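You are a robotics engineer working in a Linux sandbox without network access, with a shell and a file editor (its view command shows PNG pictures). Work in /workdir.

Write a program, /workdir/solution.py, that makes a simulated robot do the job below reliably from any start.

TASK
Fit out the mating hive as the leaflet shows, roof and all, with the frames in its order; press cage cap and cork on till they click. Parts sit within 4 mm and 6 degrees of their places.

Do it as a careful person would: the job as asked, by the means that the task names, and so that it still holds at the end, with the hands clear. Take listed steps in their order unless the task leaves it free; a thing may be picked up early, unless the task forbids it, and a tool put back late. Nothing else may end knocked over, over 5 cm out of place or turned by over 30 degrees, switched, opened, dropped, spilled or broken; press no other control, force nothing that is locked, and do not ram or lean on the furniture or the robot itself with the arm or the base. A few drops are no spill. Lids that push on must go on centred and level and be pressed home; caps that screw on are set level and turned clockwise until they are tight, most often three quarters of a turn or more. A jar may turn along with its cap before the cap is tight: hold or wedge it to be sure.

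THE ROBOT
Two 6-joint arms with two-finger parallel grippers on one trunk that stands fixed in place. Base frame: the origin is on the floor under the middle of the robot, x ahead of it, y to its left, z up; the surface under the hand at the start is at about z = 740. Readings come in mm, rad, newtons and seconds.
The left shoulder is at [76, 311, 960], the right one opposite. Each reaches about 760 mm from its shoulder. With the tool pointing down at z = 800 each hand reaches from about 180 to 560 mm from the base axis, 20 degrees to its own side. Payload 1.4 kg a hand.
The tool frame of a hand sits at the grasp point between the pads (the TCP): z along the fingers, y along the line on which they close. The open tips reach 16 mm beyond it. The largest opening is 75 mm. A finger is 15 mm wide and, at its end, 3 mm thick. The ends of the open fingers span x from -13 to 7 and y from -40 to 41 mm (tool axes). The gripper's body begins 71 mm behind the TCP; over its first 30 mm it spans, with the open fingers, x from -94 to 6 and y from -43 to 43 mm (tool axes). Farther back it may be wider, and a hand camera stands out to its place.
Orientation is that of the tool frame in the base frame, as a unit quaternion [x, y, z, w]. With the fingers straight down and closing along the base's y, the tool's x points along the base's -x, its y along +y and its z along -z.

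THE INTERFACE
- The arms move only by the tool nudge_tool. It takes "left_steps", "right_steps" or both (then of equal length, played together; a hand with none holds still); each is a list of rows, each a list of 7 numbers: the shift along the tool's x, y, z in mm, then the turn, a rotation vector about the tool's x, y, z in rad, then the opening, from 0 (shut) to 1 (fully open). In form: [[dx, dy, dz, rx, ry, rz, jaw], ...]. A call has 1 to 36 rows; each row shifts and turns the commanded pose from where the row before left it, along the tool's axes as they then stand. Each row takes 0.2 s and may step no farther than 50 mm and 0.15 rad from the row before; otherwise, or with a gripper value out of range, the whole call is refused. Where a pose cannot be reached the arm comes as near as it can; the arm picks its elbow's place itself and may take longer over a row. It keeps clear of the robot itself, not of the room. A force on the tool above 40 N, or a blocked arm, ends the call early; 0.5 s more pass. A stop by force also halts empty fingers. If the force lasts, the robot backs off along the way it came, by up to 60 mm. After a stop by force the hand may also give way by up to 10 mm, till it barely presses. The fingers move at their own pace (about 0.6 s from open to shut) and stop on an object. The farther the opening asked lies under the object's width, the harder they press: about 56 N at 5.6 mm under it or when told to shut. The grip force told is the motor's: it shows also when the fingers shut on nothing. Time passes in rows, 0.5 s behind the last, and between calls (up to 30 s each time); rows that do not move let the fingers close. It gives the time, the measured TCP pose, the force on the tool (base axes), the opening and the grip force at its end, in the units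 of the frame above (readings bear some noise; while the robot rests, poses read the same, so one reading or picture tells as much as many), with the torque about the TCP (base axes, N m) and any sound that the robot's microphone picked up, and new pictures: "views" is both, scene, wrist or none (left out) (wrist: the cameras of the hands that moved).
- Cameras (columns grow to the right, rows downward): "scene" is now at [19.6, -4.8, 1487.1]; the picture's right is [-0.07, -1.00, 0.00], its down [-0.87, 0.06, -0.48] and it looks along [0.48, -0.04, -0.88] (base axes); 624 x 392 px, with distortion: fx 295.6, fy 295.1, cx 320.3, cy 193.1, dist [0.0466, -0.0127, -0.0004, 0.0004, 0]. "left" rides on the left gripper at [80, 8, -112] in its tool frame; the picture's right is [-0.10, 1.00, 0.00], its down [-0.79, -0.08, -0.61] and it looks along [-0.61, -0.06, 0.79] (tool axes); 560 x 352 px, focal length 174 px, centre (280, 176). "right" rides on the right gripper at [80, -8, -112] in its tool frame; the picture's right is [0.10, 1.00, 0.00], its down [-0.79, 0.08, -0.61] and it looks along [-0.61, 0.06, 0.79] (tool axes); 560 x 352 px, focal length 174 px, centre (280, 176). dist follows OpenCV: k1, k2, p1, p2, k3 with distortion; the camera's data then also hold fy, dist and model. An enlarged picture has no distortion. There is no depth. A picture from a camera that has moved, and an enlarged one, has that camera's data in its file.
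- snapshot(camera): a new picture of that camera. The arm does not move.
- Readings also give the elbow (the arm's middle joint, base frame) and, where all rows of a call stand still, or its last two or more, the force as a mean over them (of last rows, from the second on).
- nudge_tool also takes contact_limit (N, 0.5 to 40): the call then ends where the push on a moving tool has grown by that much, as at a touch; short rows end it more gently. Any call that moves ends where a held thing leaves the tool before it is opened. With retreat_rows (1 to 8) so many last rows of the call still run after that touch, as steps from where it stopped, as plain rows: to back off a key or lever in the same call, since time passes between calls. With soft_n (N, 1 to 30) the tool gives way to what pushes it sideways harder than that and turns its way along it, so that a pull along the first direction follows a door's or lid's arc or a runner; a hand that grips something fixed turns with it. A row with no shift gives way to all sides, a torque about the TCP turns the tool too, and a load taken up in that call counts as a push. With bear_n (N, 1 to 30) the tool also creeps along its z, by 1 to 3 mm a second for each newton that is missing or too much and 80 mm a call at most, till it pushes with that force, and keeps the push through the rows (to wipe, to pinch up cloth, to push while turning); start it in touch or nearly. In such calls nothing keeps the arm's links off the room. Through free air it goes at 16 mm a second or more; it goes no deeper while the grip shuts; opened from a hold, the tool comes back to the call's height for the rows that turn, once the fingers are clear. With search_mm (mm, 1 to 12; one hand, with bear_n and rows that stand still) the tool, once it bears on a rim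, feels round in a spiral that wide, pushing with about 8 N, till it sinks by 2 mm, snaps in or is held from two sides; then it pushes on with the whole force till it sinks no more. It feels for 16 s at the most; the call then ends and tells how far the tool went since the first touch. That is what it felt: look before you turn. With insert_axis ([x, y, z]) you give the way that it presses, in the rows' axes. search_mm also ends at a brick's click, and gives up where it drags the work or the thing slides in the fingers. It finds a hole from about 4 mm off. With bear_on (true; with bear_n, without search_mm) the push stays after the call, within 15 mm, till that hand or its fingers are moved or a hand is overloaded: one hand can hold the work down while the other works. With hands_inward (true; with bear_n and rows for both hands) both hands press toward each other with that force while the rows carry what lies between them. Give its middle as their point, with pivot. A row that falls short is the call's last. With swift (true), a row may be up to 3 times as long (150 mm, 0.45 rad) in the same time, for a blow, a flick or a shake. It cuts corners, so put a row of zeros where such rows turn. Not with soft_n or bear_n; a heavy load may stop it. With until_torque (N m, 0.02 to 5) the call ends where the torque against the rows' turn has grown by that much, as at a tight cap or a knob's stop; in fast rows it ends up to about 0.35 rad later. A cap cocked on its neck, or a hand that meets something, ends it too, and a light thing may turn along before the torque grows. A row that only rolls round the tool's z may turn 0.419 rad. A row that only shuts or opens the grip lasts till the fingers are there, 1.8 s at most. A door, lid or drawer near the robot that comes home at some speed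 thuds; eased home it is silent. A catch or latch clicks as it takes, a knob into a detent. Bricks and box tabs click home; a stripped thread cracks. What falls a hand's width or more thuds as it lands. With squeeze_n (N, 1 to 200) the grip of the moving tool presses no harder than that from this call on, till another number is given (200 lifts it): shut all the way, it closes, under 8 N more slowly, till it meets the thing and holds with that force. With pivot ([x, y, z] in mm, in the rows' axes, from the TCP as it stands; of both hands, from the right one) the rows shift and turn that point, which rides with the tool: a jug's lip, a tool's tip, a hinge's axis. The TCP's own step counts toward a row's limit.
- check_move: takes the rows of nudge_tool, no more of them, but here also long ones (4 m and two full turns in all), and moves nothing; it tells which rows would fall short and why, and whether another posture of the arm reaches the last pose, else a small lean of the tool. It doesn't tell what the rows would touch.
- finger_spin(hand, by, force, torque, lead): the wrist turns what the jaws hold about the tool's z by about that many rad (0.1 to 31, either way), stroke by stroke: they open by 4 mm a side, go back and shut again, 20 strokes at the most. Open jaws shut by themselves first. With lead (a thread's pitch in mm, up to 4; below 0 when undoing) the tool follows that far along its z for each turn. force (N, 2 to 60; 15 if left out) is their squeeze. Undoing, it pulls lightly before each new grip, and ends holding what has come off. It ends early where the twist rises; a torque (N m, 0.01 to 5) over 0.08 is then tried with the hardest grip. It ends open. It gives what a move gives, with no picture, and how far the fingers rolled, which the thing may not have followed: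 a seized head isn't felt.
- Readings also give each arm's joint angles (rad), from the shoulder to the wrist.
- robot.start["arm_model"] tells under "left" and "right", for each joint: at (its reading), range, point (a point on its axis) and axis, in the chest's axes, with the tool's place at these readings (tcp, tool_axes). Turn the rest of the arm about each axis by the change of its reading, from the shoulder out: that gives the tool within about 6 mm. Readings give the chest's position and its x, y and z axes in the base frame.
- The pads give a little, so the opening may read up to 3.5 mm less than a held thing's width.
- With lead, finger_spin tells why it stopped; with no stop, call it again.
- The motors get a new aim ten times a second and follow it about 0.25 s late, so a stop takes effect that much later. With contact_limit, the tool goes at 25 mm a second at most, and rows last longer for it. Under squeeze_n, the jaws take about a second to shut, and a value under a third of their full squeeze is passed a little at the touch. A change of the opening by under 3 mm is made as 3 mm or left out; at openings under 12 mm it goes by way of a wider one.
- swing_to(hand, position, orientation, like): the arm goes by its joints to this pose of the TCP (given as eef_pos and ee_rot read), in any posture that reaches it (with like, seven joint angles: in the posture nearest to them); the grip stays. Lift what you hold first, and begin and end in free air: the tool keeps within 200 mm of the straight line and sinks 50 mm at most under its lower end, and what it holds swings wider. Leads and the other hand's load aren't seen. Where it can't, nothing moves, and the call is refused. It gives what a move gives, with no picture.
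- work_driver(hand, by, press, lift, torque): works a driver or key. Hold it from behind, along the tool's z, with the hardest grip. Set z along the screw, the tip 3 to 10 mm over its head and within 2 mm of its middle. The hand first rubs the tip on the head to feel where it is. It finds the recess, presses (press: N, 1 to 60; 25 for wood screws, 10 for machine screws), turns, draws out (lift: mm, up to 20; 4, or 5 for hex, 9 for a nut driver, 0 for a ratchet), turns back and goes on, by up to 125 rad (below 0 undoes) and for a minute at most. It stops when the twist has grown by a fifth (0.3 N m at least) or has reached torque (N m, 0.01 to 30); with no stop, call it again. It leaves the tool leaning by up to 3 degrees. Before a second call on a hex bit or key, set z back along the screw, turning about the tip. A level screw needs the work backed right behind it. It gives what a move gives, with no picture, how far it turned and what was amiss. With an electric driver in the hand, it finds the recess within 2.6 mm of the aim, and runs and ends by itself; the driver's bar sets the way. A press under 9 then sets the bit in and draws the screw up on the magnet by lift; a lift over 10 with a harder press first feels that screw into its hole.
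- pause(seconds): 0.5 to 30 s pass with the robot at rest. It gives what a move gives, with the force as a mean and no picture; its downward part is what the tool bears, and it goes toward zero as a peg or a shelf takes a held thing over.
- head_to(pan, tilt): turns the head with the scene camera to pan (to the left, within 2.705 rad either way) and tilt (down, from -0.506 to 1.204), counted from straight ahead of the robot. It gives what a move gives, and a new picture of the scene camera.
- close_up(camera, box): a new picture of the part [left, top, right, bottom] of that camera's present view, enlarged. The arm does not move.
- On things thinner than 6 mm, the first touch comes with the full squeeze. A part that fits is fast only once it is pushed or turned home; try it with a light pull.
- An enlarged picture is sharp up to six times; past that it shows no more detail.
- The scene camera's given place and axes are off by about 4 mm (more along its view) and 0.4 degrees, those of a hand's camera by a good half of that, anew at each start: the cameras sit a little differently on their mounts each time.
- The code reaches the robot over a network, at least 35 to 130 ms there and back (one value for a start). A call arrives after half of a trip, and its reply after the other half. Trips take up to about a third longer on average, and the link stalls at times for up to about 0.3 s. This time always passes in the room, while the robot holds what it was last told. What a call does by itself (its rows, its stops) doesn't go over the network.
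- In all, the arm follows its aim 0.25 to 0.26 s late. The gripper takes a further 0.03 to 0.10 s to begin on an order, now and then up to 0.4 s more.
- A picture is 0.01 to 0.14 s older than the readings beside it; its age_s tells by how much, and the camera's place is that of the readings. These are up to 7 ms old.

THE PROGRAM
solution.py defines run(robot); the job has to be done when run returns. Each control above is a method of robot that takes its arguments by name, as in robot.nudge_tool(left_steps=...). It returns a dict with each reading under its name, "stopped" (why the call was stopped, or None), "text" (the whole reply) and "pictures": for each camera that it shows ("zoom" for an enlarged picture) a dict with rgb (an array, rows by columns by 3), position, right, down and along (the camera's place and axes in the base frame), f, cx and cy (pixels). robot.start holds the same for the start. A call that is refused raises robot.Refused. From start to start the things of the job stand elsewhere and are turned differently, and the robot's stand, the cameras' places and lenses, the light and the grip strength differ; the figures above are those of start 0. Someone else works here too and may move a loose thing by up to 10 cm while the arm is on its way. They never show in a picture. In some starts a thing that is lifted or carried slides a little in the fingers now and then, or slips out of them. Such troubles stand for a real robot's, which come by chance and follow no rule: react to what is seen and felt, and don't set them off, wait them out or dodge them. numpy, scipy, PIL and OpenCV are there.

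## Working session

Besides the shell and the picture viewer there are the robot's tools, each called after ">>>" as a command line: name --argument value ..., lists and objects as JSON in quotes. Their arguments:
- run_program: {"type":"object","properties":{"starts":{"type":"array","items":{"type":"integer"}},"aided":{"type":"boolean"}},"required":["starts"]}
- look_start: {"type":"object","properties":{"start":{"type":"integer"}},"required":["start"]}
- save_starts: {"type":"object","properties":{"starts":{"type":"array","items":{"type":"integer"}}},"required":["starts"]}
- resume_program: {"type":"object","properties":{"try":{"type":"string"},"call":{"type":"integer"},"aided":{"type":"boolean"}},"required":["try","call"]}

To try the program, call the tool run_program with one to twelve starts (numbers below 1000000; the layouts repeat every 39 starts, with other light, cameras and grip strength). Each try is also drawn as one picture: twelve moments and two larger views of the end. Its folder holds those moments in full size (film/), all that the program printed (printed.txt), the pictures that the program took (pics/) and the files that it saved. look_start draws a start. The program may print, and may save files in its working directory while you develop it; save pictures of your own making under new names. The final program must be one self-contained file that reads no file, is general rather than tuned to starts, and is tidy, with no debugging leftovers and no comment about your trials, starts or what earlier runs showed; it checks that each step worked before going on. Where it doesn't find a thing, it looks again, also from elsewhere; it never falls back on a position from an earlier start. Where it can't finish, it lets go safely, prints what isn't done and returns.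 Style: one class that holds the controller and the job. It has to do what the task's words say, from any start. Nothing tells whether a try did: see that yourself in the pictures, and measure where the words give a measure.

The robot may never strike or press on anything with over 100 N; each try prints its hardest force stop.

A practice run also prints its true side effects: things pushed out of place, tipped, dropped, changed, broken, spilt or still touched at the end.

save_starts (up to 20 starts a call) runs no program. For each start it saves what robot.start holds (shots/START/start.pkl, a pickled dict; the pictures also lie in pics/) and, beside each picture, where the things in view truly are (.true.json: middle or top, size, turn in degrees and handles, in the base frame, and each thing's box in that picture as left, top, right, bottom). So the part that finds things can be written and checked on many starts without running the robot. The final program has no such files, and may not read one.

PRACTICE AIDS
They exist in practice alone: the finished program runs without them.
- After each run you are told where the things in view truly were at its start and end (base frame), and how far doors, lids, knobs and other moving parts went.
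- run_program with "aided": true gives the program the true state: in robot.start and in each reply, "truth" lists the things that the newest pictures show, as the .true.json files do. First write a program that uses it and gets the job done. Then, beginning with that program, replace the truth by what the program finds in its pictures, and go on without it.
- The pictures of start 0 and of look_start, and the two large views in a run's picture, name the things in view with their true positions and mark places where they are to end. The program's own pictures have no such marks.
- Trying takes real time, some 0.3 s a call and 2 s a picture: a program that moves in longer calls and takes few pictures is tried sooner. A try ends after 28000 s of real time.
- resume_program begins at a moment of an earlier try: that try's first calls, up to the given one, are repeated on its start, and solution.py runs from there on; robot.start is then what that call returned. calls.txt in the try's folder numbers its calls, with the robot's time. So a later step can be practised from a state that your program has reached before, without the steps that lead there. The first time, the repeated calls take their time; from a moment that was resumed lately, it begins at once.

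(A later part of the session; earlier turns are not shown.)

```bash
cd /workdir; cat src/70_robot.py src/72_look.py
```

```text
# ---------------------------------------------------------------- the controller and the job

PARKING = {hand: pose((130, 560 * side, 1000), (0, np.pi, 0)) for hand, side in SIDE.items()}
OVERVIEW = np.array([(300, 640, TABLE), (300, -660, TABLE), (190, 0, TABLE), (800, 0, TABLE + 90)])
TABLE_SPOTS = np.array(list(product(np.arange(230, 830, 25), np.arange(-575.0, 576, 25))))
LARGE = ("box", "roof", "crown board", "leaflet", "foundation frame", "honey frame", "brood frame", "second brood frame",
         "rack", "feeder", "parts block")
SMALL = ("cap", "cork", "landing board", "float", "cage", "guard")
FAIR_STEREO = 0.3
DITHERS = np.array([(0, 0), (-1.6, 0.6), (1.2, -1.1), (-2, -1.3)])  # shifts of the aim along the camera's sight and across it
PARTS = ("box", *(part.name for part in STEPS))
MOVABLE = ("box", *CLEARING)
TROUBLES = (RuntimeError, LookupError, ValueError)  # a step has gone wrong, or a plan has nothing to choose from
KINDS = {name: name for name in LARGE + SMALL} | {part.name: part.kind for part in STEPS}


class HiveFitter:
    """Keeps track of the arms and of the things on the table, and fits out the hive.

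    A move that goes wrong raises RuntimeError; the job then frees its hands, looks again and plans anew.
    """

    def __init__(self, robot):
        self.robot = robot
        self.arms = {hand: new_arm(hand, robot.start) for hand in HANDS}
        self.head = None
        self.things = {}
        self.lost = {}
        self.ground = None
        self.at_hand = None
        self.cleared = []
        self.doubted = set()
        self.vacated = {}
        self.poor_stands = []
        self.rack_home = None
        self.clicked = set()
        self.heard = ""
        self.dice = np.random.default_rng(0)
        grasps_of.cache_clear()
        strokes_of.cache_clear()

    def obstacles(self, *but):
        """The known things but for some, and what has been fitted on those."""
        names = {rider.name for thing in but if thing for rider in self.riders(thing)}
        return [thing for thing in self.things.values() if thing.name not in names]

    def riders(self, base):
        """A thing and all that has been fitted on it."""
        return [base] + [rider for thing in self.things.values() if thing.base == base.name for rider in self.riders(thing)]

    def foundation(self, thing):
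        """The thing itself or, if it is fitted, the loose thing that bears it."""
        return self.foundation(self.things[thing.base]) if thing.base else thing

    def shift(self, thing, at):
        change = at @ inverse(thing.at)
        for rider in self.riders(thing):
            rider.at = change @ rider.at

    def follow(self, arm, grip):
        if arm.held:
            self.shift(arm.held, tool_of(arm) @ grip)

    def forget(self, thing):
        """Drops what was known of a thing; the arms keep off the place where it was last till it is found."""
        for rider in self.riders(thing):
            del self.things[rider.name]
            self.lost[rider.name] = heap_of(rider, self.obstacles())
            self.clicked.discard(rider.name)

    # ------------------------------------------------------------ moving

    def order(self, control, **arguments):
        """Calls one of the robot's controls and takes in the readings."""
        try:
            reply = getattr(self.robot, control)(**arguments)
        except self.robot.Refused as refusal:
            raise RuntimeError(f"{control} was refused: {refusal}") from refusal
        for hand, arm in self.arms.items():
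            if hand + "_opening" in reply:
                note_posture(arm, joints_of(reply, hand))
                arm.opening = reply[hand + "_opening"]
                self.follow(arm, arm.grip)
        self.heard += "".join(line for line in reply.get("text", "").splitlines() if line.startswith("heard"))
        return reply

    def swing(self, arm, aim):
        at = forward(arm.hand, aim)
        self.order("swing_to", hand=arm.hand, position=at[:3, 3].tolist(),
                   orientation=Rotation.from_matrix(at[:3, :3]).as_quat().tolist())
        arm.aim = aim

    def relax(self, arm):
        """Sets an arm's aim to where it is, so that it presses on nothing."""
        self.swing(arm, within_limits(arm.q + arm.sag))

    def nudge(self, arm, aims, **options):
        aims = within_limits(aims)
        rows = rows_through(forward(arm.hand, np.r_[[arm.aim], aims]), arm.jaw)
        arm.aim, arm.parked = aims[-1], False
        for first in range(0, len(rows), 36):
            reply = self.order("nudge_tool", **{arm.hand + "_steps": rows[first:first + 36]}, **options)
            if reply["stopped"] or "out of reach" in reply["text"]:
                arm.aim = arm.q
                self.relax(arm)
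                raise RuntimeError(f"the {arm.hand} arm was {reply['stopped'] or 'short of its aim'}")

    def drive(self, arm, path, speed, loads=None):
        """Leads an arm along postures. loads gives the wrenches for tool poses in touch; in free air it learns its lag."""
        start = arm.q
        path = paced(arm.hand, np.r_[[start], path - offsets_of(arm)], speed)
        aims, senses = aims_for(arm, path)
        if loads:
            path = np.r_[[start], path] + offsets_of(arm)
            aims += [give(arm.hand, q, wrench) for q, wrench in zip(path, loads(forward(arm.hand, path)))]
        self.nudge(arm, aims)
        if not loads:
            if span(arm.hand, arm.q, path[-1]) > 45 + 35 * bool(arm.held):
                self.relax(arm)
                raise RuntimeError(f"the {arm.hand} arm is held back")
            lag = (arm.aim - arm.q - arm.sag - senses * arm.slack) * (senses * (arm.q - start) > 0.03)
            arm.slack = (arm.slack + 0.1 * senses * lag).clip(0.5 * SLACK, 2 * SLACK)
            arm.sag = arm.sag + (0.5 if arm.held else 0.1) * lag

    def glide(self, arm, poses, speed=12, loads=None):
        """Leads the tool in straight lines through poses."""
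        corners = [tool_of(arm), *poses]
        line = np.concatenate([between(a, b, np.linspace(0, 1, 7)[1:]) for a, b in zip(corners, corners[1:])])
        self.drive(arm, postures_for(arm, line), speed, loads)

    def settle(self, arm, goal, point, weights, within, tries=5):
        """Corrects the arm till a point on the tool is where the goal would put it."""
        for _ in range(tries):
            start, mend = arm.q, correction(arm, goal, point, weights)
            if mend.miss < within:
                return
            self.nudge(arm, [(arm.aim + mend.aim) / 2, mend.aim])
            moved = (arm.q - start) * np.sign(mend.turns)
            arm.jump = np.where(moved > 0.001, np.maximum(JUMP, (arm.jump + moved - np.abs(mend.turns)) / 2), arm.jump)

    def clearance(self, arm, postures):
        """How far an arm and its load would stay, in each of some postures, from all that they must keep off."""
        own, tools = hand_balls(arm.hand, max(arm.opening, arm.jaw)), forward(arm.hand, postures)
        as_read = off_robot(carry_balls(forward(arm.hand, postures - offsets_of(arm)), own))
        if arm.held:
            own = np.r_[own, carry_balls(arm.grip, filling(arm.held.kind))]
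        balls = np.concatenate([carry_balls(tools, own), arm_balls(arm.hand, postures)[..., 3:, :]], -2)
        margins = [gaps(balls, [*self.obstacles(arm.held), *self.lost.values()]).min(-1), over_table(balls),
                   off_robot(balls), as_read, (780 - np.abs(balls[..., 1]) - balls[..., 3]).min(-1)]
        if arm.held:
            margins.append(-10 - off_table(carry(tools @ arm.grip, [arm.held.shape.middle]), self.ground))
        return np.min(margins, axis=0)

    def travel(self, arm, goal, opening=None):
        """Takes the tool through free air to a pose, the other arm out of its way."""
        if goal is not PARKING[arm.hand]:
            self.park(self.arms[OTHER[arm.hand]])
        arm.jaw = arm.jaw if opening is None else min(opening, FULL_OPENING)
        end, clearance = postures_for(arm, goal[None])[0], partial(self.clearance, arm)
        for _ in range(3):
            path = find_path(arm.hand, arm.q + offsets_of(arm), end, clearance, self.dice)
            if path is not None:
                return self.thread(arm, np.concatenate([np.linspace(a, b, 13)[1:] for a, b in zip(path, path[1:])]))
            if not self.edge_away(arm):
                break
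        raise RuntimeError(f"the {arm.hand} arm finds no way")

    def thread(self, arm, path):
        """Leads an arm along a path; before a narrow end it looks where it truly is, and slows down."""
        margins, speed = self.clearance(arm, path), 26 if arm.held else 34
        roomy = np.flatnonzero(margins > 18)
        if margins[-1] < 10 and len(roomy):
            self.drive(arm, path[:roomy[-1] + 1], speed)
            self.look(arm)
            path, speed = path[roomy[-1] + 1:], 12
        self.drive(arm, path, speed)

    def edge_away(self, arm):
        """Moves an arm a little, to where it has more room; tells whether there is such a place."""
        start = arm.q + offsets_of(arm)
        nearby = within_limits(arm.q + 0.05 * self.dice.normal(size=(500, 6)), 0.05) + offsets_of(arm)
        margins = self.clearance(arm, np.linspace(start, nearby, 4))
        best = margins.sum(0).argmax()
        if margins[-1, best] < margins[0, best] + 2:
            return False
        self.drive(arm, nearby[[best]], 6, no_loads)
        return True

    def park(self, arm):
        if not arm.parked:
            self.travel(arm, PARKING[arm.hand])
            arm.parked = True

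    def set_jaws(self, arm, opening):
        arm.jaw = min(opening, FULL_OPENING)
        self.nudge(arm, [arm.aim] * 2)

    # ------------------------------------------------------------ looking

    def blind_balls(self):
        return np.concatenate([np.r_[carry_balls(tool_of(arm), hand_balls(hand, arm.opening)) + [0, 0, 0, 2],
                                     arm_balls(hand, arm.q + offsets_of(arm)) + [0, 0, 0, 12]]
                               for hand, arm in self.arms.items()])

    def hand_view(self, arm, focus=None):
        """A picture from a hand, enlarged around some points if they are given."""
        arm.lens.at = eye_of(arm)
        if focus is None:
            picture = self.order("snapshot", camera=arm.hand)["pictures"][arm.hand]
        else:
            picture = self.order("close_up", camera=arm.hand, box=box_around(arm.lens, focus, 1.5, 3.2))["pictures"]["zoom"]
        view = view_of(picture, eye_of(arm), self.blind_balls())
        view.table = arm.table = balance(view, arm.table)
        view.play, view.errors = eye_play(arm)
        return view

    def head_view(self, focus):
        """A picture from the head, enlarged around some points."""
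        picture = self.order("close_up", camera="scene", box=box_around(self.head, focus, 2, 6))["pictures"]["zoom"]
        view = view_of(picture, self.head.at, self.blind_balls())
        view.table = balance(view, self.head.table)
        view.play = freedoms(view.at, [3, 3, 2, 0.15 * DEG, 0.15 * DEG, 0.15 * DEG])
        return view

    def stereo(self, arm, tool):
        """How well (0 to 1) the head would tell the place of a hand's load along the sight of that hand's camera."""
        points = carry(tool @ arm.grip, arm.held.shape.edges[:, :2].mean(1))
        blind = np.r_[carry_balls(tool, hand_balls(arm.hand, arm.opening)),
                      arm_balls(arm.hand, solve(arm.hand, tool)[0]) + [0, 0, 0, 12]]
        share = visible(Record(**{**vars(self.head), "blind": blind}), self.obstacles(arm.held), points).mean()
        return share * np.linalg.norm(np.cross(unit(points.mean(0) - self.head.at[:3, 3]), tool[:3, :3] @ CAMERA_SIGHT))

    def show(self, arm, near, base):
        """Holds a load where the head sees it well, not far from a tool pose, and looks at it together with a base."""
        middle, marks = carry(near @ arm.grip, arm.held.shape.middle), carry(base.at, base.shape.edges[:, :2].mean(1))
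        tools = (pose(middle + self.dice.uniform((-70, -70, 0), (70, 70, 90), (1500, 3)))
                 @ spin(Z, self.dice.uniform(-1.8, 1.8, 1500)) @ pose(turn=0.3 * self.dice.normal(size=(1500, 3)))
                 @ pose(-middle) @ near)
        postures, room = solve(arm.hand, tools)

        def merit(k):
            shown = in_sight(Record(**{**vars(arm.lens), "at": tools[k] @ arm.mount}), marks).mean()
            detour = span(arm.hand, postures[k], solve(arm.hand, near)[0])
            return self.stereo(arm, tools[k]).clip(max=0.6) + 0.5 * min(shown, 0.8) - detour / 2500

        some = np.flatnonzero(room > 0.15)[:400]
        some = some[self.clearance(arm, postures[some]) > 22][:150] if len(some) else some
        if len(some):
            self.travel(arm, tools[max(some, key=merit)])
            self.sight(arm, base, with_head=True)

    def showing(self, views):
        """The things of which the views should show something, the sharpest first."""
        things, finest = [thing for thing in self.obstacles() if thing.kind != "leaflet"], {}
        marks = [carry(thing.at, thing.shape.edges[:, :2].mean(1)) for thing in things]
        points, owners = np.concatenate(marks), np.repeat(np.arange(len(things)), list(map(len, marks)))
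        for view in views:
            grain = np.linalg.norm(points - view.at[:3, 3], axis=1) / view.f
            for k in np.flatnonzero(visible(view, things, points) & (grain < 2.5)):
                finest[owners[k]] = min(finest.get(owners[k], np.inf), grain[k])
        return [things[number] for number in sorted(finest, key=finest.get)]

    def match(self, views, wanted, carrier, unsure, loose, width, depth):
        """Fits the views' cameras and the wanted things to each other; the first view is the carrier's.

        An unsure thing may have slid, and if loose it may also be tilted or raised. The carrier's load may have slid
        in the fingers, along its camera's sight by depth. width widens all that. What the views don't bear out stays as it was known.
        """
        held = carrier and carrier.held
        load = self.riders(held) if held else []
        play = [([view, *load * (view is views[0])], view.play) for view in views]
        for thing in wanted:
            radius, slides = np.linalg.norm(thing.shape.half), not thing.base or thing.kind == "crown board"
            if thing is held:
                along_sight = tool_of(carrier) @ frame_of((0, 0, 0), Y, CAMERA_SIGHT)
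                twists = width * freedoms(along_sight, [2.5, 1.2, depth, 1.5 * DEG, 4 * DEG, 1.5 * DEG])
            elif thing is unsure and loose:
                twists = in_the_air(thing, 2.5 * width, width * min(2.5 / radius, 0.06))[1]
            else:
                spread = (1 + 1.5 * slides) * width if thing is unsure else 0.4 + 0.4 * slides + slides * bool(thing.base)
                twists = on_table(thing, spread, spread / radius)[1]
            play.append((self.riders(thing), twists))
        before = [thing.at for thing in wanted]
        result = fit(views, self.obstacles(), wanted, play)
        for thing, at in zip(wanted, before):
            if support(result, thing) < 0.2 and not thing.base:
                self.shift(thing, at)
        return result

    def interpret(self, views, carrier=None, unsure=None, loose=False, guesses=(), depth=2.5):
        """Matches views in several ways, each from what was known, and keeps the best fit.

        guesses are other poses from which the unsure thing may have slid; they are given the benefit of the doubt.
        """
        chief = [thing for thing in (carrier and carrier.held, unsure) if thing]
        wanted = chief + [thing for thing in self.showing(views) if not among(thing, chief)][:8]
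        members = [*views, *self.obstacles()]
        known, best = [member.at for member in members], None
        for guess, width in (*[(guess, 1) for guess in guesses], (None, 1), (None, 3)):
            if width > 1 and best.merit > WELL_BORNE + 0.03:
                break
            for member, at in zip(members, known):
                member.at = at
            if guess is not None:
                self.shift(unsure, guess)
            if carrier:
                self.follow(carrier, carrier.first_grip)
            result = self.match(views, wanted, carrier, unsure, loose and guess is None, width, depth)
            result.merit = np.mean([support(result, thing) for thing in chief] or [support(result)]) + 0.04 * (guess is not None)
            if not best or result.merit > best.merit + 0.03:
                best, best.views, best.poses = result, views, [member.at for member in members]
        for member, at in zip(members, best.poses):
            member.at = at
        return best

    def look(self, arm, focus=None, with_head=False, beside=None, **doubts):
        """Takes a picture from a hand and learns from it where the hand, its load and the things around are; gives the fit.

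        The head may add a picture of the load, the unsure thing and another beside them.
        """
        views = [self.hand_view(arm, focus)]
        if with_head:
            shown = [corners_of(thing) for thing in (arm.held, doubts.get("unsure"), beside) if thing]
            views.append(self.head_view(np.concatenate(shown)))
        gauged = arm.held and with_head and self.stereo(arm, tool_of(arm)) > FAIR_STEREO
        result = self.interpret(views, arm, depth=0.5 if arm.held and is_small(arm.held) and not gauged else 2.5, **doubts)
        if support(result) > 0.2:
            errors, arm.calibrated = views[0].errors, True
            arm.error = arm.error + errors @ result.amounts[:6]
            arm.doubt = arm.doubt - 0.9 * errors @ (np.eye(6) - result.covariance[:6, :6]) @ errors.T
        if arm.held:
            if support(result, arm.held) > 0.25:
                arm.grip = inverse(tool_of(arm)) @ arm.held.at
            if mismatch(arm.held.kind, arm.grip, arm.first_grip) > 8 or gauged and support(result, arm.held) > 0.33:
                arm.first_grip = arm.grip
            self.follow(arm, arm.grip)
        return result

    def sight(self, arm, thing, **options):
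        """Looks at a thing that the hand is about to work on; it, or another one nearby, may have been moved meanwhile."""
        known = {other.name: other.at for other in self.obstacles()}
        result = self.look(arm, unsure=thing, loose=not thing.base and not lies_firmly(thing), **options)
        suspects = [self.things[name] for name, (share, count) in result.borne.items() if share < 0.15 and count > 100]
        suspects = [other for other in suspects if other.kind in MOVABLE and not other.base and not among(other, [thing, arm.held])]
        if support(result, thing) < WELL_BORNE - 0.06 * bool(thing.base):
            suspects.append(self.foundation(thing))
        for suspect in suspects:
            views = [self.hand_view(arm, around(suspect.at, 130)), self.head_view(around(suspect.at, 170))]
            shown = max(self.refind(suspect, views, 125), support(result, thing) - 0.05)
            if suspect is thing and shown < 0.22 and proof(views, self.obstacles(), thing).share > 0.3 and thing.kind != "box":
                self.forget(thing)
                raise RuntimeError(f"the {thing.name} is gone")
        for other in (thing, *suspects):
            if mismatch(other.kind, other.at, known[other.name]) > 22:
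                raise RuntimeError(f"the {other.name} isn't where it was")

    def refind(self, thing, views, reach):
        """Searches views for a thing that has slid from its known place, or for its lid; gives how well it is then borne out."""
        top = [thing, *(rider for rider in self.riders(thing) if rider.kind in ("crown board", "roof"))][-1]
        others, centre = self.obstacles(thing), pose(middle_of(top) * [1, 1, 0])
        rest = spin(Z, -heading(top.at)) @ inverse(centre) @ top.at
        shown, known = proof(views, self.obstacles(), top), tried(views, others, top.kind, top.at, on_table, DEG)
        known = max(credit(shown), credit(known.proof) if known else 0)
        found = search(views, others, top.kind, [rest], centre[:2, 3], (reach, reach))
        if not found or credit(found.proof) < max(known + 0.08, 0.35 if shown.share > 0.25 else SURE + 0.05):
            return known
        turned_round = len(self.riders(thing)) > 1 and abs(heading(found.at @ inverse(top.at))) > np.pi / 2
        self.shift(thing, nearest(top.kind, found.at @ spin(Z, np.pi * turned_round), top.at) @ inverse(top.at) @ thing.at)
        return credit(found.proof)

    def face(self, points, needs, arms):
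        """Brings the best of some hands to where its camera shows the neediest points; gives that arm."""
        options = [choose_viewpoint(arm, points, needs, self.obstacles(), self.lost.values(), self.dice) for arm in arms]
        best = max(options, key=lambda option: option.merit)
        self.travel(best.arm, best.tool)
        return best.arm
```

```bash
cd /workdir; cat src/35_steps.py src/73_survey.py src/75_handle.py
```

```text
# ---------------------------------------------------------------- the leaflet's steps

def step(name, base, place, way, gates, push=4, kind=None, sag=0, lag=5.5, play=4.5, guide=None, creeps=(0,), centred=False):
    """A part and its seat on a base.

    way lists offsets from the seat, from where the part is let go outward. At a gate, given by its number
    on the way, a point of the part is about to enter something: the base, or first a guide. An offset may also
    hold a turn (degrees) about that point. push (N) brings the part home. A part that stays behind its aim by
    more than lag has caught on something. It may seem to sit beside its seat by play, which is small for
    the parts that nothing holds in place; those are also centred before they are let go. creeps tells how far out
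    of its seat a part may be found later on.
    """
    rows, point = np.array([np.r_[row, np.zeros(6 - len(row))] for row in way]), gates[min(gates)]
    mouth, seat = rows[min(gates), :3], pose(place, sag * DEG * X)
    outward = np.sign(mouth) * (np.abs(mouth) == np.abs(mouth).max())
    return Record(name=name, kind=kind or name, base=base, seat=seat, haunts=pose(np.outer(creeps, outward)) @ seat,
                  way=pose(place + rows[:, :3] + point, rows[:, 3:] * DEG) @ pose(-point), gates=gates, guide=guide,
                  outward=outward, depth=np.abs(mouth).max(), push=push, lag=lag, play=play, centred=centred)


def upward(*heights):
    return np.outer(heights, Z)


def frame_step(name, x, **options):
    return step(name, "box", (x, 0, 37), upward(0, 18, 103, 116), {1: 84 * Z, 2: 0 * Z}, **options)


CLICKING_PUSH = 25
STEPS = [
    # Their slots are tight, so these two go in by one corner, which finds the slot's walls before they are squared.
    step("landing board", "box", (0, -80.5, 6.4),
         [(0, 0, 0), (0.5, -30, 0.7), (2.5, -37, 1.5, 0, 0, 4), (-2.5, -37.5, 5.5, -12, 0, 4), (-2.5, -37.5, -3, -12, 0, 4),
          (-2.5, -48, -3, -12, 0, 4), (-2.5, -58, 0, -6, 0, 2), (0, -60, 24)], {5: 39.5 * Y + 9 * Z}, 5,
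         sag=1.2, play=2.6, creeps=(0, 11, 22)),
    # The fingers that pick the guard up leave it leaning in the mouth of its guides; its handle takes it home.
    step("guard", "box", (0, -81, 26),
         [(0, 1.7, 27, 14, 0, 0), (0.5, 1.7, 30.5, 14, 0, 0), (3, 1.7, 35, 14, 9, 0), (-3.5, 1.7, 35.5, 14, 9, 0),
          (-3.5, 1.7, 48, 14, 9, 0), (-5, -10, 55, 14, 6, 0), (-5, -28, 63, 14, 3, 0)], {4: 0 * Z}, 10, lag=7.5),
    frame_step("foundation frame", -80.2),
    frame_step("brood frame", -45.8),
    frame_step("second brood frame", -9.3, kind="brood frame"),
    frame_step("honey frame", 25.1),
    frame_step("feeder", 74.2, play=3, centred=True),
    step("float", "box", (74.2, 0, 41), upward(8, 75, 97, 112), {1: 0 * Z, 2: 0 * Z}, 0, play=3.1, guide="feeder"),
    step("crown board", "box", (0, 0, 135), upward(0, 6, 25), {1: 0 * Z}, 0, play=2.4, centred=True),
    step("cage", "crown board", (*CAGE_SLOT, PLY - 56), upward(8, 63, 96), {1: 0 * Z}),
    step("cork", "crown board", (*CORK_HOLE, PLY - 8), upward(0, 15, 48), {1: 0 * Z}, CLICKING_PUSH, lag=6.3),
    step("cap", "cage", (0, 0, 65), upward(0, 15, 40), {1: 0 * Z}, CLICKING_PUSH, lag=6.3),
    step("roof", "box", (0, 0, 127), upward(0, 15, 45, 60), {1: 0 * Z, 2: 0 * Z}, guide="crown board")]
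SEATS = {part.name: part.seat for part in STEPS}
# What is looked over again after a step.
RECHECKS = {"float": STEPS[2:7], "crown board": STEPS[8:9], "cap": STEPS[8:9], "roof": STEPS[:2]}


def way_home(part):
    """The way of a part that has already passed its last gate."""
    return np.array([part.seat, *part.way[1:min(part.gates) + 1]])


def off_seat(kind, at, seat):
    """How a part lies off its seat, in the seat's axes: the shift of its middle, and its turn."""
    turns, middle = turn_of(inverse(seat @ likenesses(kind)) @ at), SHAPES[kind].middle
    best = np.linalg.norm(turns, axis=1).argmin()
    return carry(inverse(seat) @ at, middle) - middle, turns[best] * [1, 1, len(turns) < 3]




    # ------------------------------------------------------------ surveying

    def overview(self):
        """Views of the whole table from the head: a sharp one, stitched from enlarged parts, and a wide one."""
        for arm in self.arms.values():
            self.park(arm)
        if self.head:
            picture = self.order("snapshot", camera="scene")["pictures"]["scene"]
        else:
            picture = self.order("head_to", pan=0, tilt=0.95)["pictures"]["scene"]
        wide = view_of(picture, self.head.at if self.head else camera_pose(picture), self.blind_balls())
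        pixels = project(wide, OVERVIEW)[0].clip(0, wide.size)
        tile = np.ceil((np.ptp(pixels, axis=0) / [24, 10]).max()) * np.array([8, 5])
        first = (pixels.min(0) + pixels.max(0) - tile * [3, 2]).clip(0, 2 * (wide.size - tile * [3, 2])) // 2
        tiles = [self.order("close_up", camera="scene", box=np.r_[corner, corner + tile].astype(int).tolist())["pictures"]["zoom"]
                 for corner in first + tile * list(product(range(3), range(2)))]
        sharp = view_of(stitch(tiles), wide.at, wide.blind)
        sharp.table = wide.table = balance(sharp, TABLE_TONE)
        self.head = wide
        return sharp, wide

    def align(self, view):
        """Fits the head's pose and the things to each other; their sizes tell how the head stands to the table."""
        wanted = [thing for thing in self.things.values() if thing.kind != "leaflet" and not thing.base]
        play = [(self.riders(thing), on_table(thing, 15, 3 * DEG)[1]) for thing in wanted]
        play.append(([view], freedoms(view.at, [3, 3, 5, 0.4 * DEG, 0.4 * DEG, 0.4 * DEG])))
        fit([view], list(self.things.values()), wanted, play, (2, 2, 2))
        self.head.at = view.at

    def seek(self, names, views, least, attitudes=rests_of):
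        """Searches views for missing things and keeps those that earn some credit, best first; gives the doubtful finds.

        A lost thing may lie in any of its attitudes near where it was last; it needs more credit if no hand sees it.
        """
        finds = {name: find(views, self.obstacles(), KINDS[name]) for name in names if name not in self.things}
        for part in (part for part in STEPS if part.name in finds.keys() & self.lost.keys() and part.base in self.things):
            for at in self.things[part.base].at @ part.haunts:
                near = np.linalg.norm((at - self.lost[part.name].at)[:2, 3]) < 80
                seated = near and tried(views, self.obstacles(), part.kind, at, on_table, 2 * DEG, 1.4)
                finds[part.name] = best_of([finds[part.name], seated])
        for name in finds.keys() & self.lost.keys():
            if not finds[name] or credit(finds[name].proof) < SURE:
                finds[name] = best_of([finds[name], search(views, self.obstacles(), KINDS[name], attitudes(KINDS[name]),
                                                           self.lost[name].at[:2, 3], (170, 170), fallen=True)])
        doubtful = []
        for name, thing in sorted(((n, t) for n, t in finds.items() if t), key=lambda entry: -credit(entry[1].proof)):
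            unconfirmed = name in self.lost and proof(views[1:], [*self.obstacles(), thing], thing).share < 0.4
            if credit(thing.proof) > least + 0.12 * unconfirmed and fits_in(thing.kind, thing.at, self.obstacles(), 6):
                thing.name, self.things[name] = name, thing
                self.lost.pop(name, None)
            else:
                thing.name = name
                doubtful.append(thing)
        return doubtful

    def peek(self, points, needs, arms):
        """Looks from the best of some hands at the neediest points; gives a wide view and an enlarged one."""
        arm = self.face(points, needs, arms)
        if not arm.calibrated:
            self.look(arm)
        wide = self.look(arm).views[0]
        gains = needs * sharpness(wide, self.obstacles(), points)
        centre = points[np.argmax((np.linalg.norm(points[:, None] - points, axis=2) < 100) @ gains)]
        return [wide, self.hand_view(arm, around(pose(centre), 110))]

    def recheck(self, view):
        """Follows the loose things that have slid, and forgets those that should show but don't."""
        for thing in self.obstacles():
            covered = thing.kind != "box" and proof([view], self.obstacles(), thing).share < 0.5
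            if thing.base or thing.kind == "leaflet" or covered:
                continue
            before = thing.at
            result = fit([view], self.obstacles(), [thing], [(self.riders(thing), on_table(thing, 4, 2 * DEG)[1])])
            if support(result, thing) < 0.3:
                self.shift(thing, before)
            if thing.kind in MOVABLE and credit(proof([view], self.obstacles(), thing)) < (FAIR if is_small(thing) else SURE):
                if self.refind(thing, [view], 125) < 0.15 and thing.kind != "box":
                    self.forget(thing)

    def worth_a_look(self, spots, hidden, unseen, doubtful):
        """Points that the next look should show, and how much each is needed.

        hidden and unseen tell how little the head and the hands have so far seen of some spots.
        """
        def near(thing, reach):
            return np.exp(-((spots - middle_of(thing))[:, :2] ** 2).sum(1) / reach ** 2)

        needs = hidden * ((spots[:, 2] < TABLE + 15) * (0.1 if self.lost else 1.0) + sum(3 * near(heap, 120) for heap in self.lost.values()))
        needs += sum(100 * max(credit(thing.proof) - 0.15, 0) * near(thing, 20) for thing in doubtful)
        marks = np.concatenate([thing.at[:3, 3] + 1.02 * (corners_of(thing)[:8] - thing.at[:3, 3]) for thing in self.obstacles()])
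        uncalibrated = not all(arm.calibrated for arm in self.arms.values())
        return np.r_[spots, marks], np.r_[needs * unseen, np.full(len(marks), 0.3 * uncalibrated)]

    def survey(self):
        """Looks over the table, from the head and then from the hands, till every part is found."""
        sharp, wide = self.overview()
        self.recheck(sharp)
        views, unseen, first = [sharp], np.ones(len(TABLE_SPOTS)), self.ground is None
        for turn in range(14):
            least = max(SURE - 0.022 * turn, 0.29)
            doubtful = self.seek(list(self.lost), views, least, leanings if turn in (2, 3, 4, 6, 9) else rests_of)
            for name in LARGE:
                if name not in self.lost and (name != "feeder" or "rack" in self.things) and (first or name in PARTS):
                    doubtful += self.seek([name], views + [wide] * (name == "leaflet"), max(FAIR - 0.02 * turn, 0.14))
            if first and not turn:
                self.align(sharp)
            doubtful += self.seek([name for name in SMALL if name not in self.lost], views, least)
            missing = [name for name in (KINDS if first and turn < 4 else PARTS) if name not in self.things]
            uncalibrated = [arm for arm in self.arms.values() if not arm.calibrated]
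            if not missing and not uncalibrated:
                self.ground = find_table(wide) if first else self.ground
                return True
            for thing in doubtful if turn > 1 else ():
                if thing.name in SMALL and thing.name not in self.lost and credit(thing.proof) > FAIR:
                    self.lost[thing.name] = heap_of(thing, self.obstacles())
            if first and turn == 2 and "guard" in missing and "parts block" in self.things:
                self.lost["guard"] = heap_of(self.things["parts block"], self.obstacles())
            spots = np.c_[TABLE_SPOTS, heights_at(TABLE_SPOTS, self.obstacles()) + 10]
            hidden = 1 - 0.9 * sharpness(sharp, self.obstacles(), spots)
            views[1:] = self.peek(*self.worth_a_look(spots, hidden, unseen, doubtful), uncalibrated or self.arms.values())
            unseen *= 1 - 0.9 * sharpness(views[-1], self.obstacles(), spots)
        raise RuntimeError("nothing is seen of the " + ", ".join(missing))

    # ------------------------------------------------------------ taking and putting

    def reach_in(self, arm, goal, weights):
        """Brings the open fingers straight to a pose; where they meet something, draws them back. Tells whether they got there."""
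        self.settle(arm, goal @ BACKING[2], 8 * Z, weights, 1.6, 4)
        for back in (22, 11, 0):
            target = goal @ pose(-back * Z)
            self.glide(arm, [target], 6, no_loads)
            if (inverse(target) @ tool_of(arm))[2, 3] < -7:
                self.relax(arm)
                self.glide(arm, [tool_of(arm) @ pose((back - 26) * Z)], 6, no_loads)
                return False
            if back > 20:
                self.settle(arm, target, 8 * Z, weights, 2, 2)
        return True

    def pinch(self, thing, move):
        """Brings the fingers round a thing and shuts them."""
        arm, self.at_hand = self.arms[move.hand], (grasps_of(thing.kind), move.tool)
        self.travel(arm, thing.at @ move.tool @ BACKING[-1], move.openings[0])
        self.sight(arm, thing)
        weights = miss_weights((thing.at @ move.tool)[:3, 2], 0.7, 25)
        self.glide(arm, [thing.at @ move.tool @ BACKING[2]])
        self.settle(arm, thing.at @ move.tool @ BACKING[2], 8 * Z, weights, 2.5, 2)
        for _ in range(3):
            self.sight(arm, thing, focus=around(thing.at @ move.tool, 45))
            goal = thing.at @ move.tool
            if self.reach_in(arm, roomiest(goal, arm.hand, arm.jaw, self.obstacles()), weights):
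                break
        else:
            raise RuntimeError(f"the fingers meet something by the {thing.name}")
        self.settle(arm, goal, 8 * Z, weights, 1.6, 3)
        self.set_jaws(arm, 0)
        if abs(arm.opening - move.width + 1) > min(3.5, move.width / 2 + 0.5):
            raise RuntimeError(f"the {thing.name} isn't between the fingers")
        return arm

    def take(self, thing, move):
        """Grasps a thing and lifts it clear."""
        arm = self.pinch(thing, move)
        off = inverse(tool_of(arm)) @ thing.at @ move.tool
        thing.base = None
        arm.held, arm.width, arm.origin, arm.way_out = thing, arm.opening, move, []
        arm.grip = arm.first_grip = pose(off[:3, 3] * [1, 0, 1], turn_of(off) * Y) @ inverse(move.tool)
        if len(move.leave) > 1:
            self.glide(arm, pose(move.leave[1:, :3, 3] - move.leave[0, :3, 3]) @ tool_of(arm))
        return arm

    def let_go(self, arm, opening):
        """Opens the fingers and draws them back."""
        self.relax(arm)
        arm.held = None
        self.set_jaws(arm, opening)
        arm.sag, arm.jump = np.zeros(6), JUMP
        back = tool_of(arm) @ BACKING
        balls = carry_balls(back, hand_balls(arm.hand, arm.opening))
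        margins = np.min([gaps(balls, self.obstacles(), 2.0).min(1), off_robot(balls) - 8, over_table(balls)], axis=0)
        free = np.minimum.accumulate((solve(arm.hand, back)[1] > -0.03) & (margins > margins[0] - 3))
        if free[1]:
            self.glide(arm, back[free][1:])

    def feed(self, arm, at, point, lag=5.5):
        """Brings the held thing to a pose, in short strides at first; gives how far a point of it has stayed behind."""
        goal, point = at @ inverse(arm.grip), carry(arm.grip, point)
        way = carry(goal, point) - carry(tool_of(arm), point)
        length, weights = np.linalg.norm(way), miss_weights(Z, 1, max(np.linalg.norm(arm.held.shape.half), 40))

        def behind(target):
            return (carry(target, point) - carry(tool_of(arm), point)) @ unit(way)

        for done in [*(done for done in (3, 6, 9, 12) if done < length - 2), length]:
            target = pose((done - length) * unit(way)) @ goal
            if behind(target) > 14:
                self.glide(arm, [pose(-4 * unit(way)) @ target], 8, no_loads)
            for _ in range(2 * int(behind(target) < 16)):
                self.nudge(arm, np.linspace(arm.aim, correction(arm, target, point, weights).aim, 3)[1:])
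                if behind(target) < lag - 1.3:
                    break
            else:
                break
        return behind(goal)

    def press(self, arm, force, till_click):
        """Pushes with the fingers, harder and harder up to a force; not if they slide on what they hold."""
        start, postures, height = arm.aim, arm.q + offsets_of(arm), tool_of(arm)[2, 3]
        for newtons in np.arange(np.linalg.norm(force), 0, -6)[::-1]:
            if till_click and (clicked(self.heard) or arm.held and height - tool_of(arm)[2, 3] > 6):
                break
            aim = start + give(arm.hand, postures, wrench_at(tool_of(arm)[:3, 3], newtons * unit(force)))
            try:
                self.nudge(arm, [(arm.aim + aim) / 2, aim, aim])
            except RuntimeError:
                break

    def click_home(self, arm, part):
        """Presses on the top of a part that hasn't clicked yet, with the shut fingers."""
        if not clicked(self.heard):
            self.set_jaws(arm, 0)
            tool, base = tool_of(arm), self.things[part.base]
            tip = np.array([np.clip(-45 * tool[2, 0], -4.5, 4.5), 0, 15.5])
            for height in (25, 12, 9):
                top = carry(base.at @ part.seat, 2 * SHAPES[part.kind].middle)
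                goal = pose(top + height * Z - carry(tool, tip)) @ tool
                self.glide(arm, [goal], 8)
                self.settle(arm, goal, tip, miss_weights(Z, 0.5, 10), 1.5, 3)
                if height > 10:
                    self.look(arm, unsure=base)
            self.glide(arm, [pose(-9 * Z) @ goal], 4, no_loads)
            self.press(arm, -36 * Z, True)
            self.relax(arm)
            self.glide(arm, [pose(30 * Z) @ goal])
        if not clicked(self.heard):
            raise RuntimeError(f"the {part.name} doesn't click")
        self.clicked.add(part.name)

    def set_down(self, arm, way, opening):
        """Puts the held thing on the table, or back where it was."""
        thing = arm.held
        self.travel(arm, way[-1] @ inverse(arm.grip))
        for attempt in range(3):
            if attempt:
                self.relax(arm)
                self.glide(arm, [way[-1] @ inverse(arm.grip)], 8, no_loads)
            self.look(arm, with_head=bool(attempt))
            self.settle(arm, way[-1] @ inverse(arm.grip), carry(arm.grip, thing.shape.middle), miss_weights(Z, 0.3, 60), 2.5, 3)
            if self.feed(arm, pose(-2.5 * Z) @ way[0], thing.shape.middle) < 11:
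                break
        self.let_go(arm, opening)
        thing.at = pose((middle_of(thing) - carry(way[0], thing.shape.middle)) * [1, 1, 0]) @ way[0]
        self.sight(arm, thing)

    def line_up(self, arm, target, at, point, weights, within):
        """Looks and corrects till a point of the held thing stays where a pose in a target's axes wants it.

        Gives how well the last look bore the held thing out.
        """
        for turn in range(4):
            goal, tip = target.at @ at @ inverse(arm.grip), carry(arm.grip, point)
            if turn and correction(arm, goal, tip, weights).miss < 1.3 * within:
                break
            self.settle(arm, goal, tip, weights, within if turn else 2.5)
            if turn < 3:
                focus = np.r_[corners_of(arm.held), around(arm.held.at @ pose(point), 40)]
                shown = support(self.look(arm, focus, with_head=True, unsure=target), arm.held)
        return shown

    def insert(self, arm, part, way, gates, engaged):
        """Brings the held part in along its way (in its base's axes); where it catches, it is drawn back and aimed anew."""
        thing, base, radius = arm.held, self.things[part.base], np.linalg.norm(arm.held.shape.half[:2])
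        outward = base.at[:3, :3] @ part.outward
        sideways = unit(np.cross(base.at[:3, :3].T @ tool_of(arm)[:3, :3] @ CAMERA_SIGHT, part.outward))
        dithers = pose(DITHERS @ [np.cross(part.outward, sideways), sideways])
        weights, home = miss_weights(outward, 0.4, max(radius, 15)), np.allclose(way[0, :3, 3], part.seat[:3, 3], atol=1)
        self.heard, arm.way_out = "", base.at @ way
        for gate in sorted(gates, reverse=True):
            point, beyond = gates[gate], max([other for other in gates if other < gate], default=0)
            target = self.things[part.guide] if part.guide and beyond else base
            marks = way if target is base else inverse(SEATS[target.name]) @ way
            for attempt, dither in enumerate(dithers):
                if attempt:
                    depth = (carry(target.at @ marks[gate], point) - carry(thing.at, point)) @ outward
                    self.relax(arm)
                    self.glide(arm, [pose(depth * outward) @ tool_of(arm)], 8, no_loads)
                elif engaged:
                    squared = base.at @ way[0]
                    squared[:3, 3] += carry(thing.at, point) - carry(squared, point)
                    self.glide(arm, [squared @ inverse(arm.grip)], 4, no_loads)
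                elif gate == max(gates):
                    self.glide(arm, [target.at @ marks[gate] @ inverse(arm.grip)], 8, no_loads)
                if attempt or not engaged:
                    within = 1.5 if radius > 120 or beyond and not is_small(thing) else 1.0
                    if self.line_up(arm, target, dither @ marks[gate], point, weights, within) < 0.2 and gate < max(gates):
                        raise RuntimeError(f"the {thing.name} has turned in the fingers")
                    if gate > beyond + 1:
                        self.glide(arm, target.at @ dither @ marks[gate - 1:beyond:-1] @ inverse(arm.grip), 3, no_loads)
                end = marks[beyond] if beyond else pose(-1.5 * part.outward) @ dither @ marks[0]
                if self.feed(arm, target.at @ end, point, part.lag) < max(part.lag, home * (not beyond) * part.depth / 4):
                    break
            else:
                raise RuntimeError(f"the {thing.name} doesn't go in")
        if home:
            self.press(arm, -part.push * outward, part.push == CLICKING_PUSH)
        if part.centred:
            self.line_up(arm, base, way[0], 0 * Z, miss_weights(Z, 0, radius), 1.2)
```

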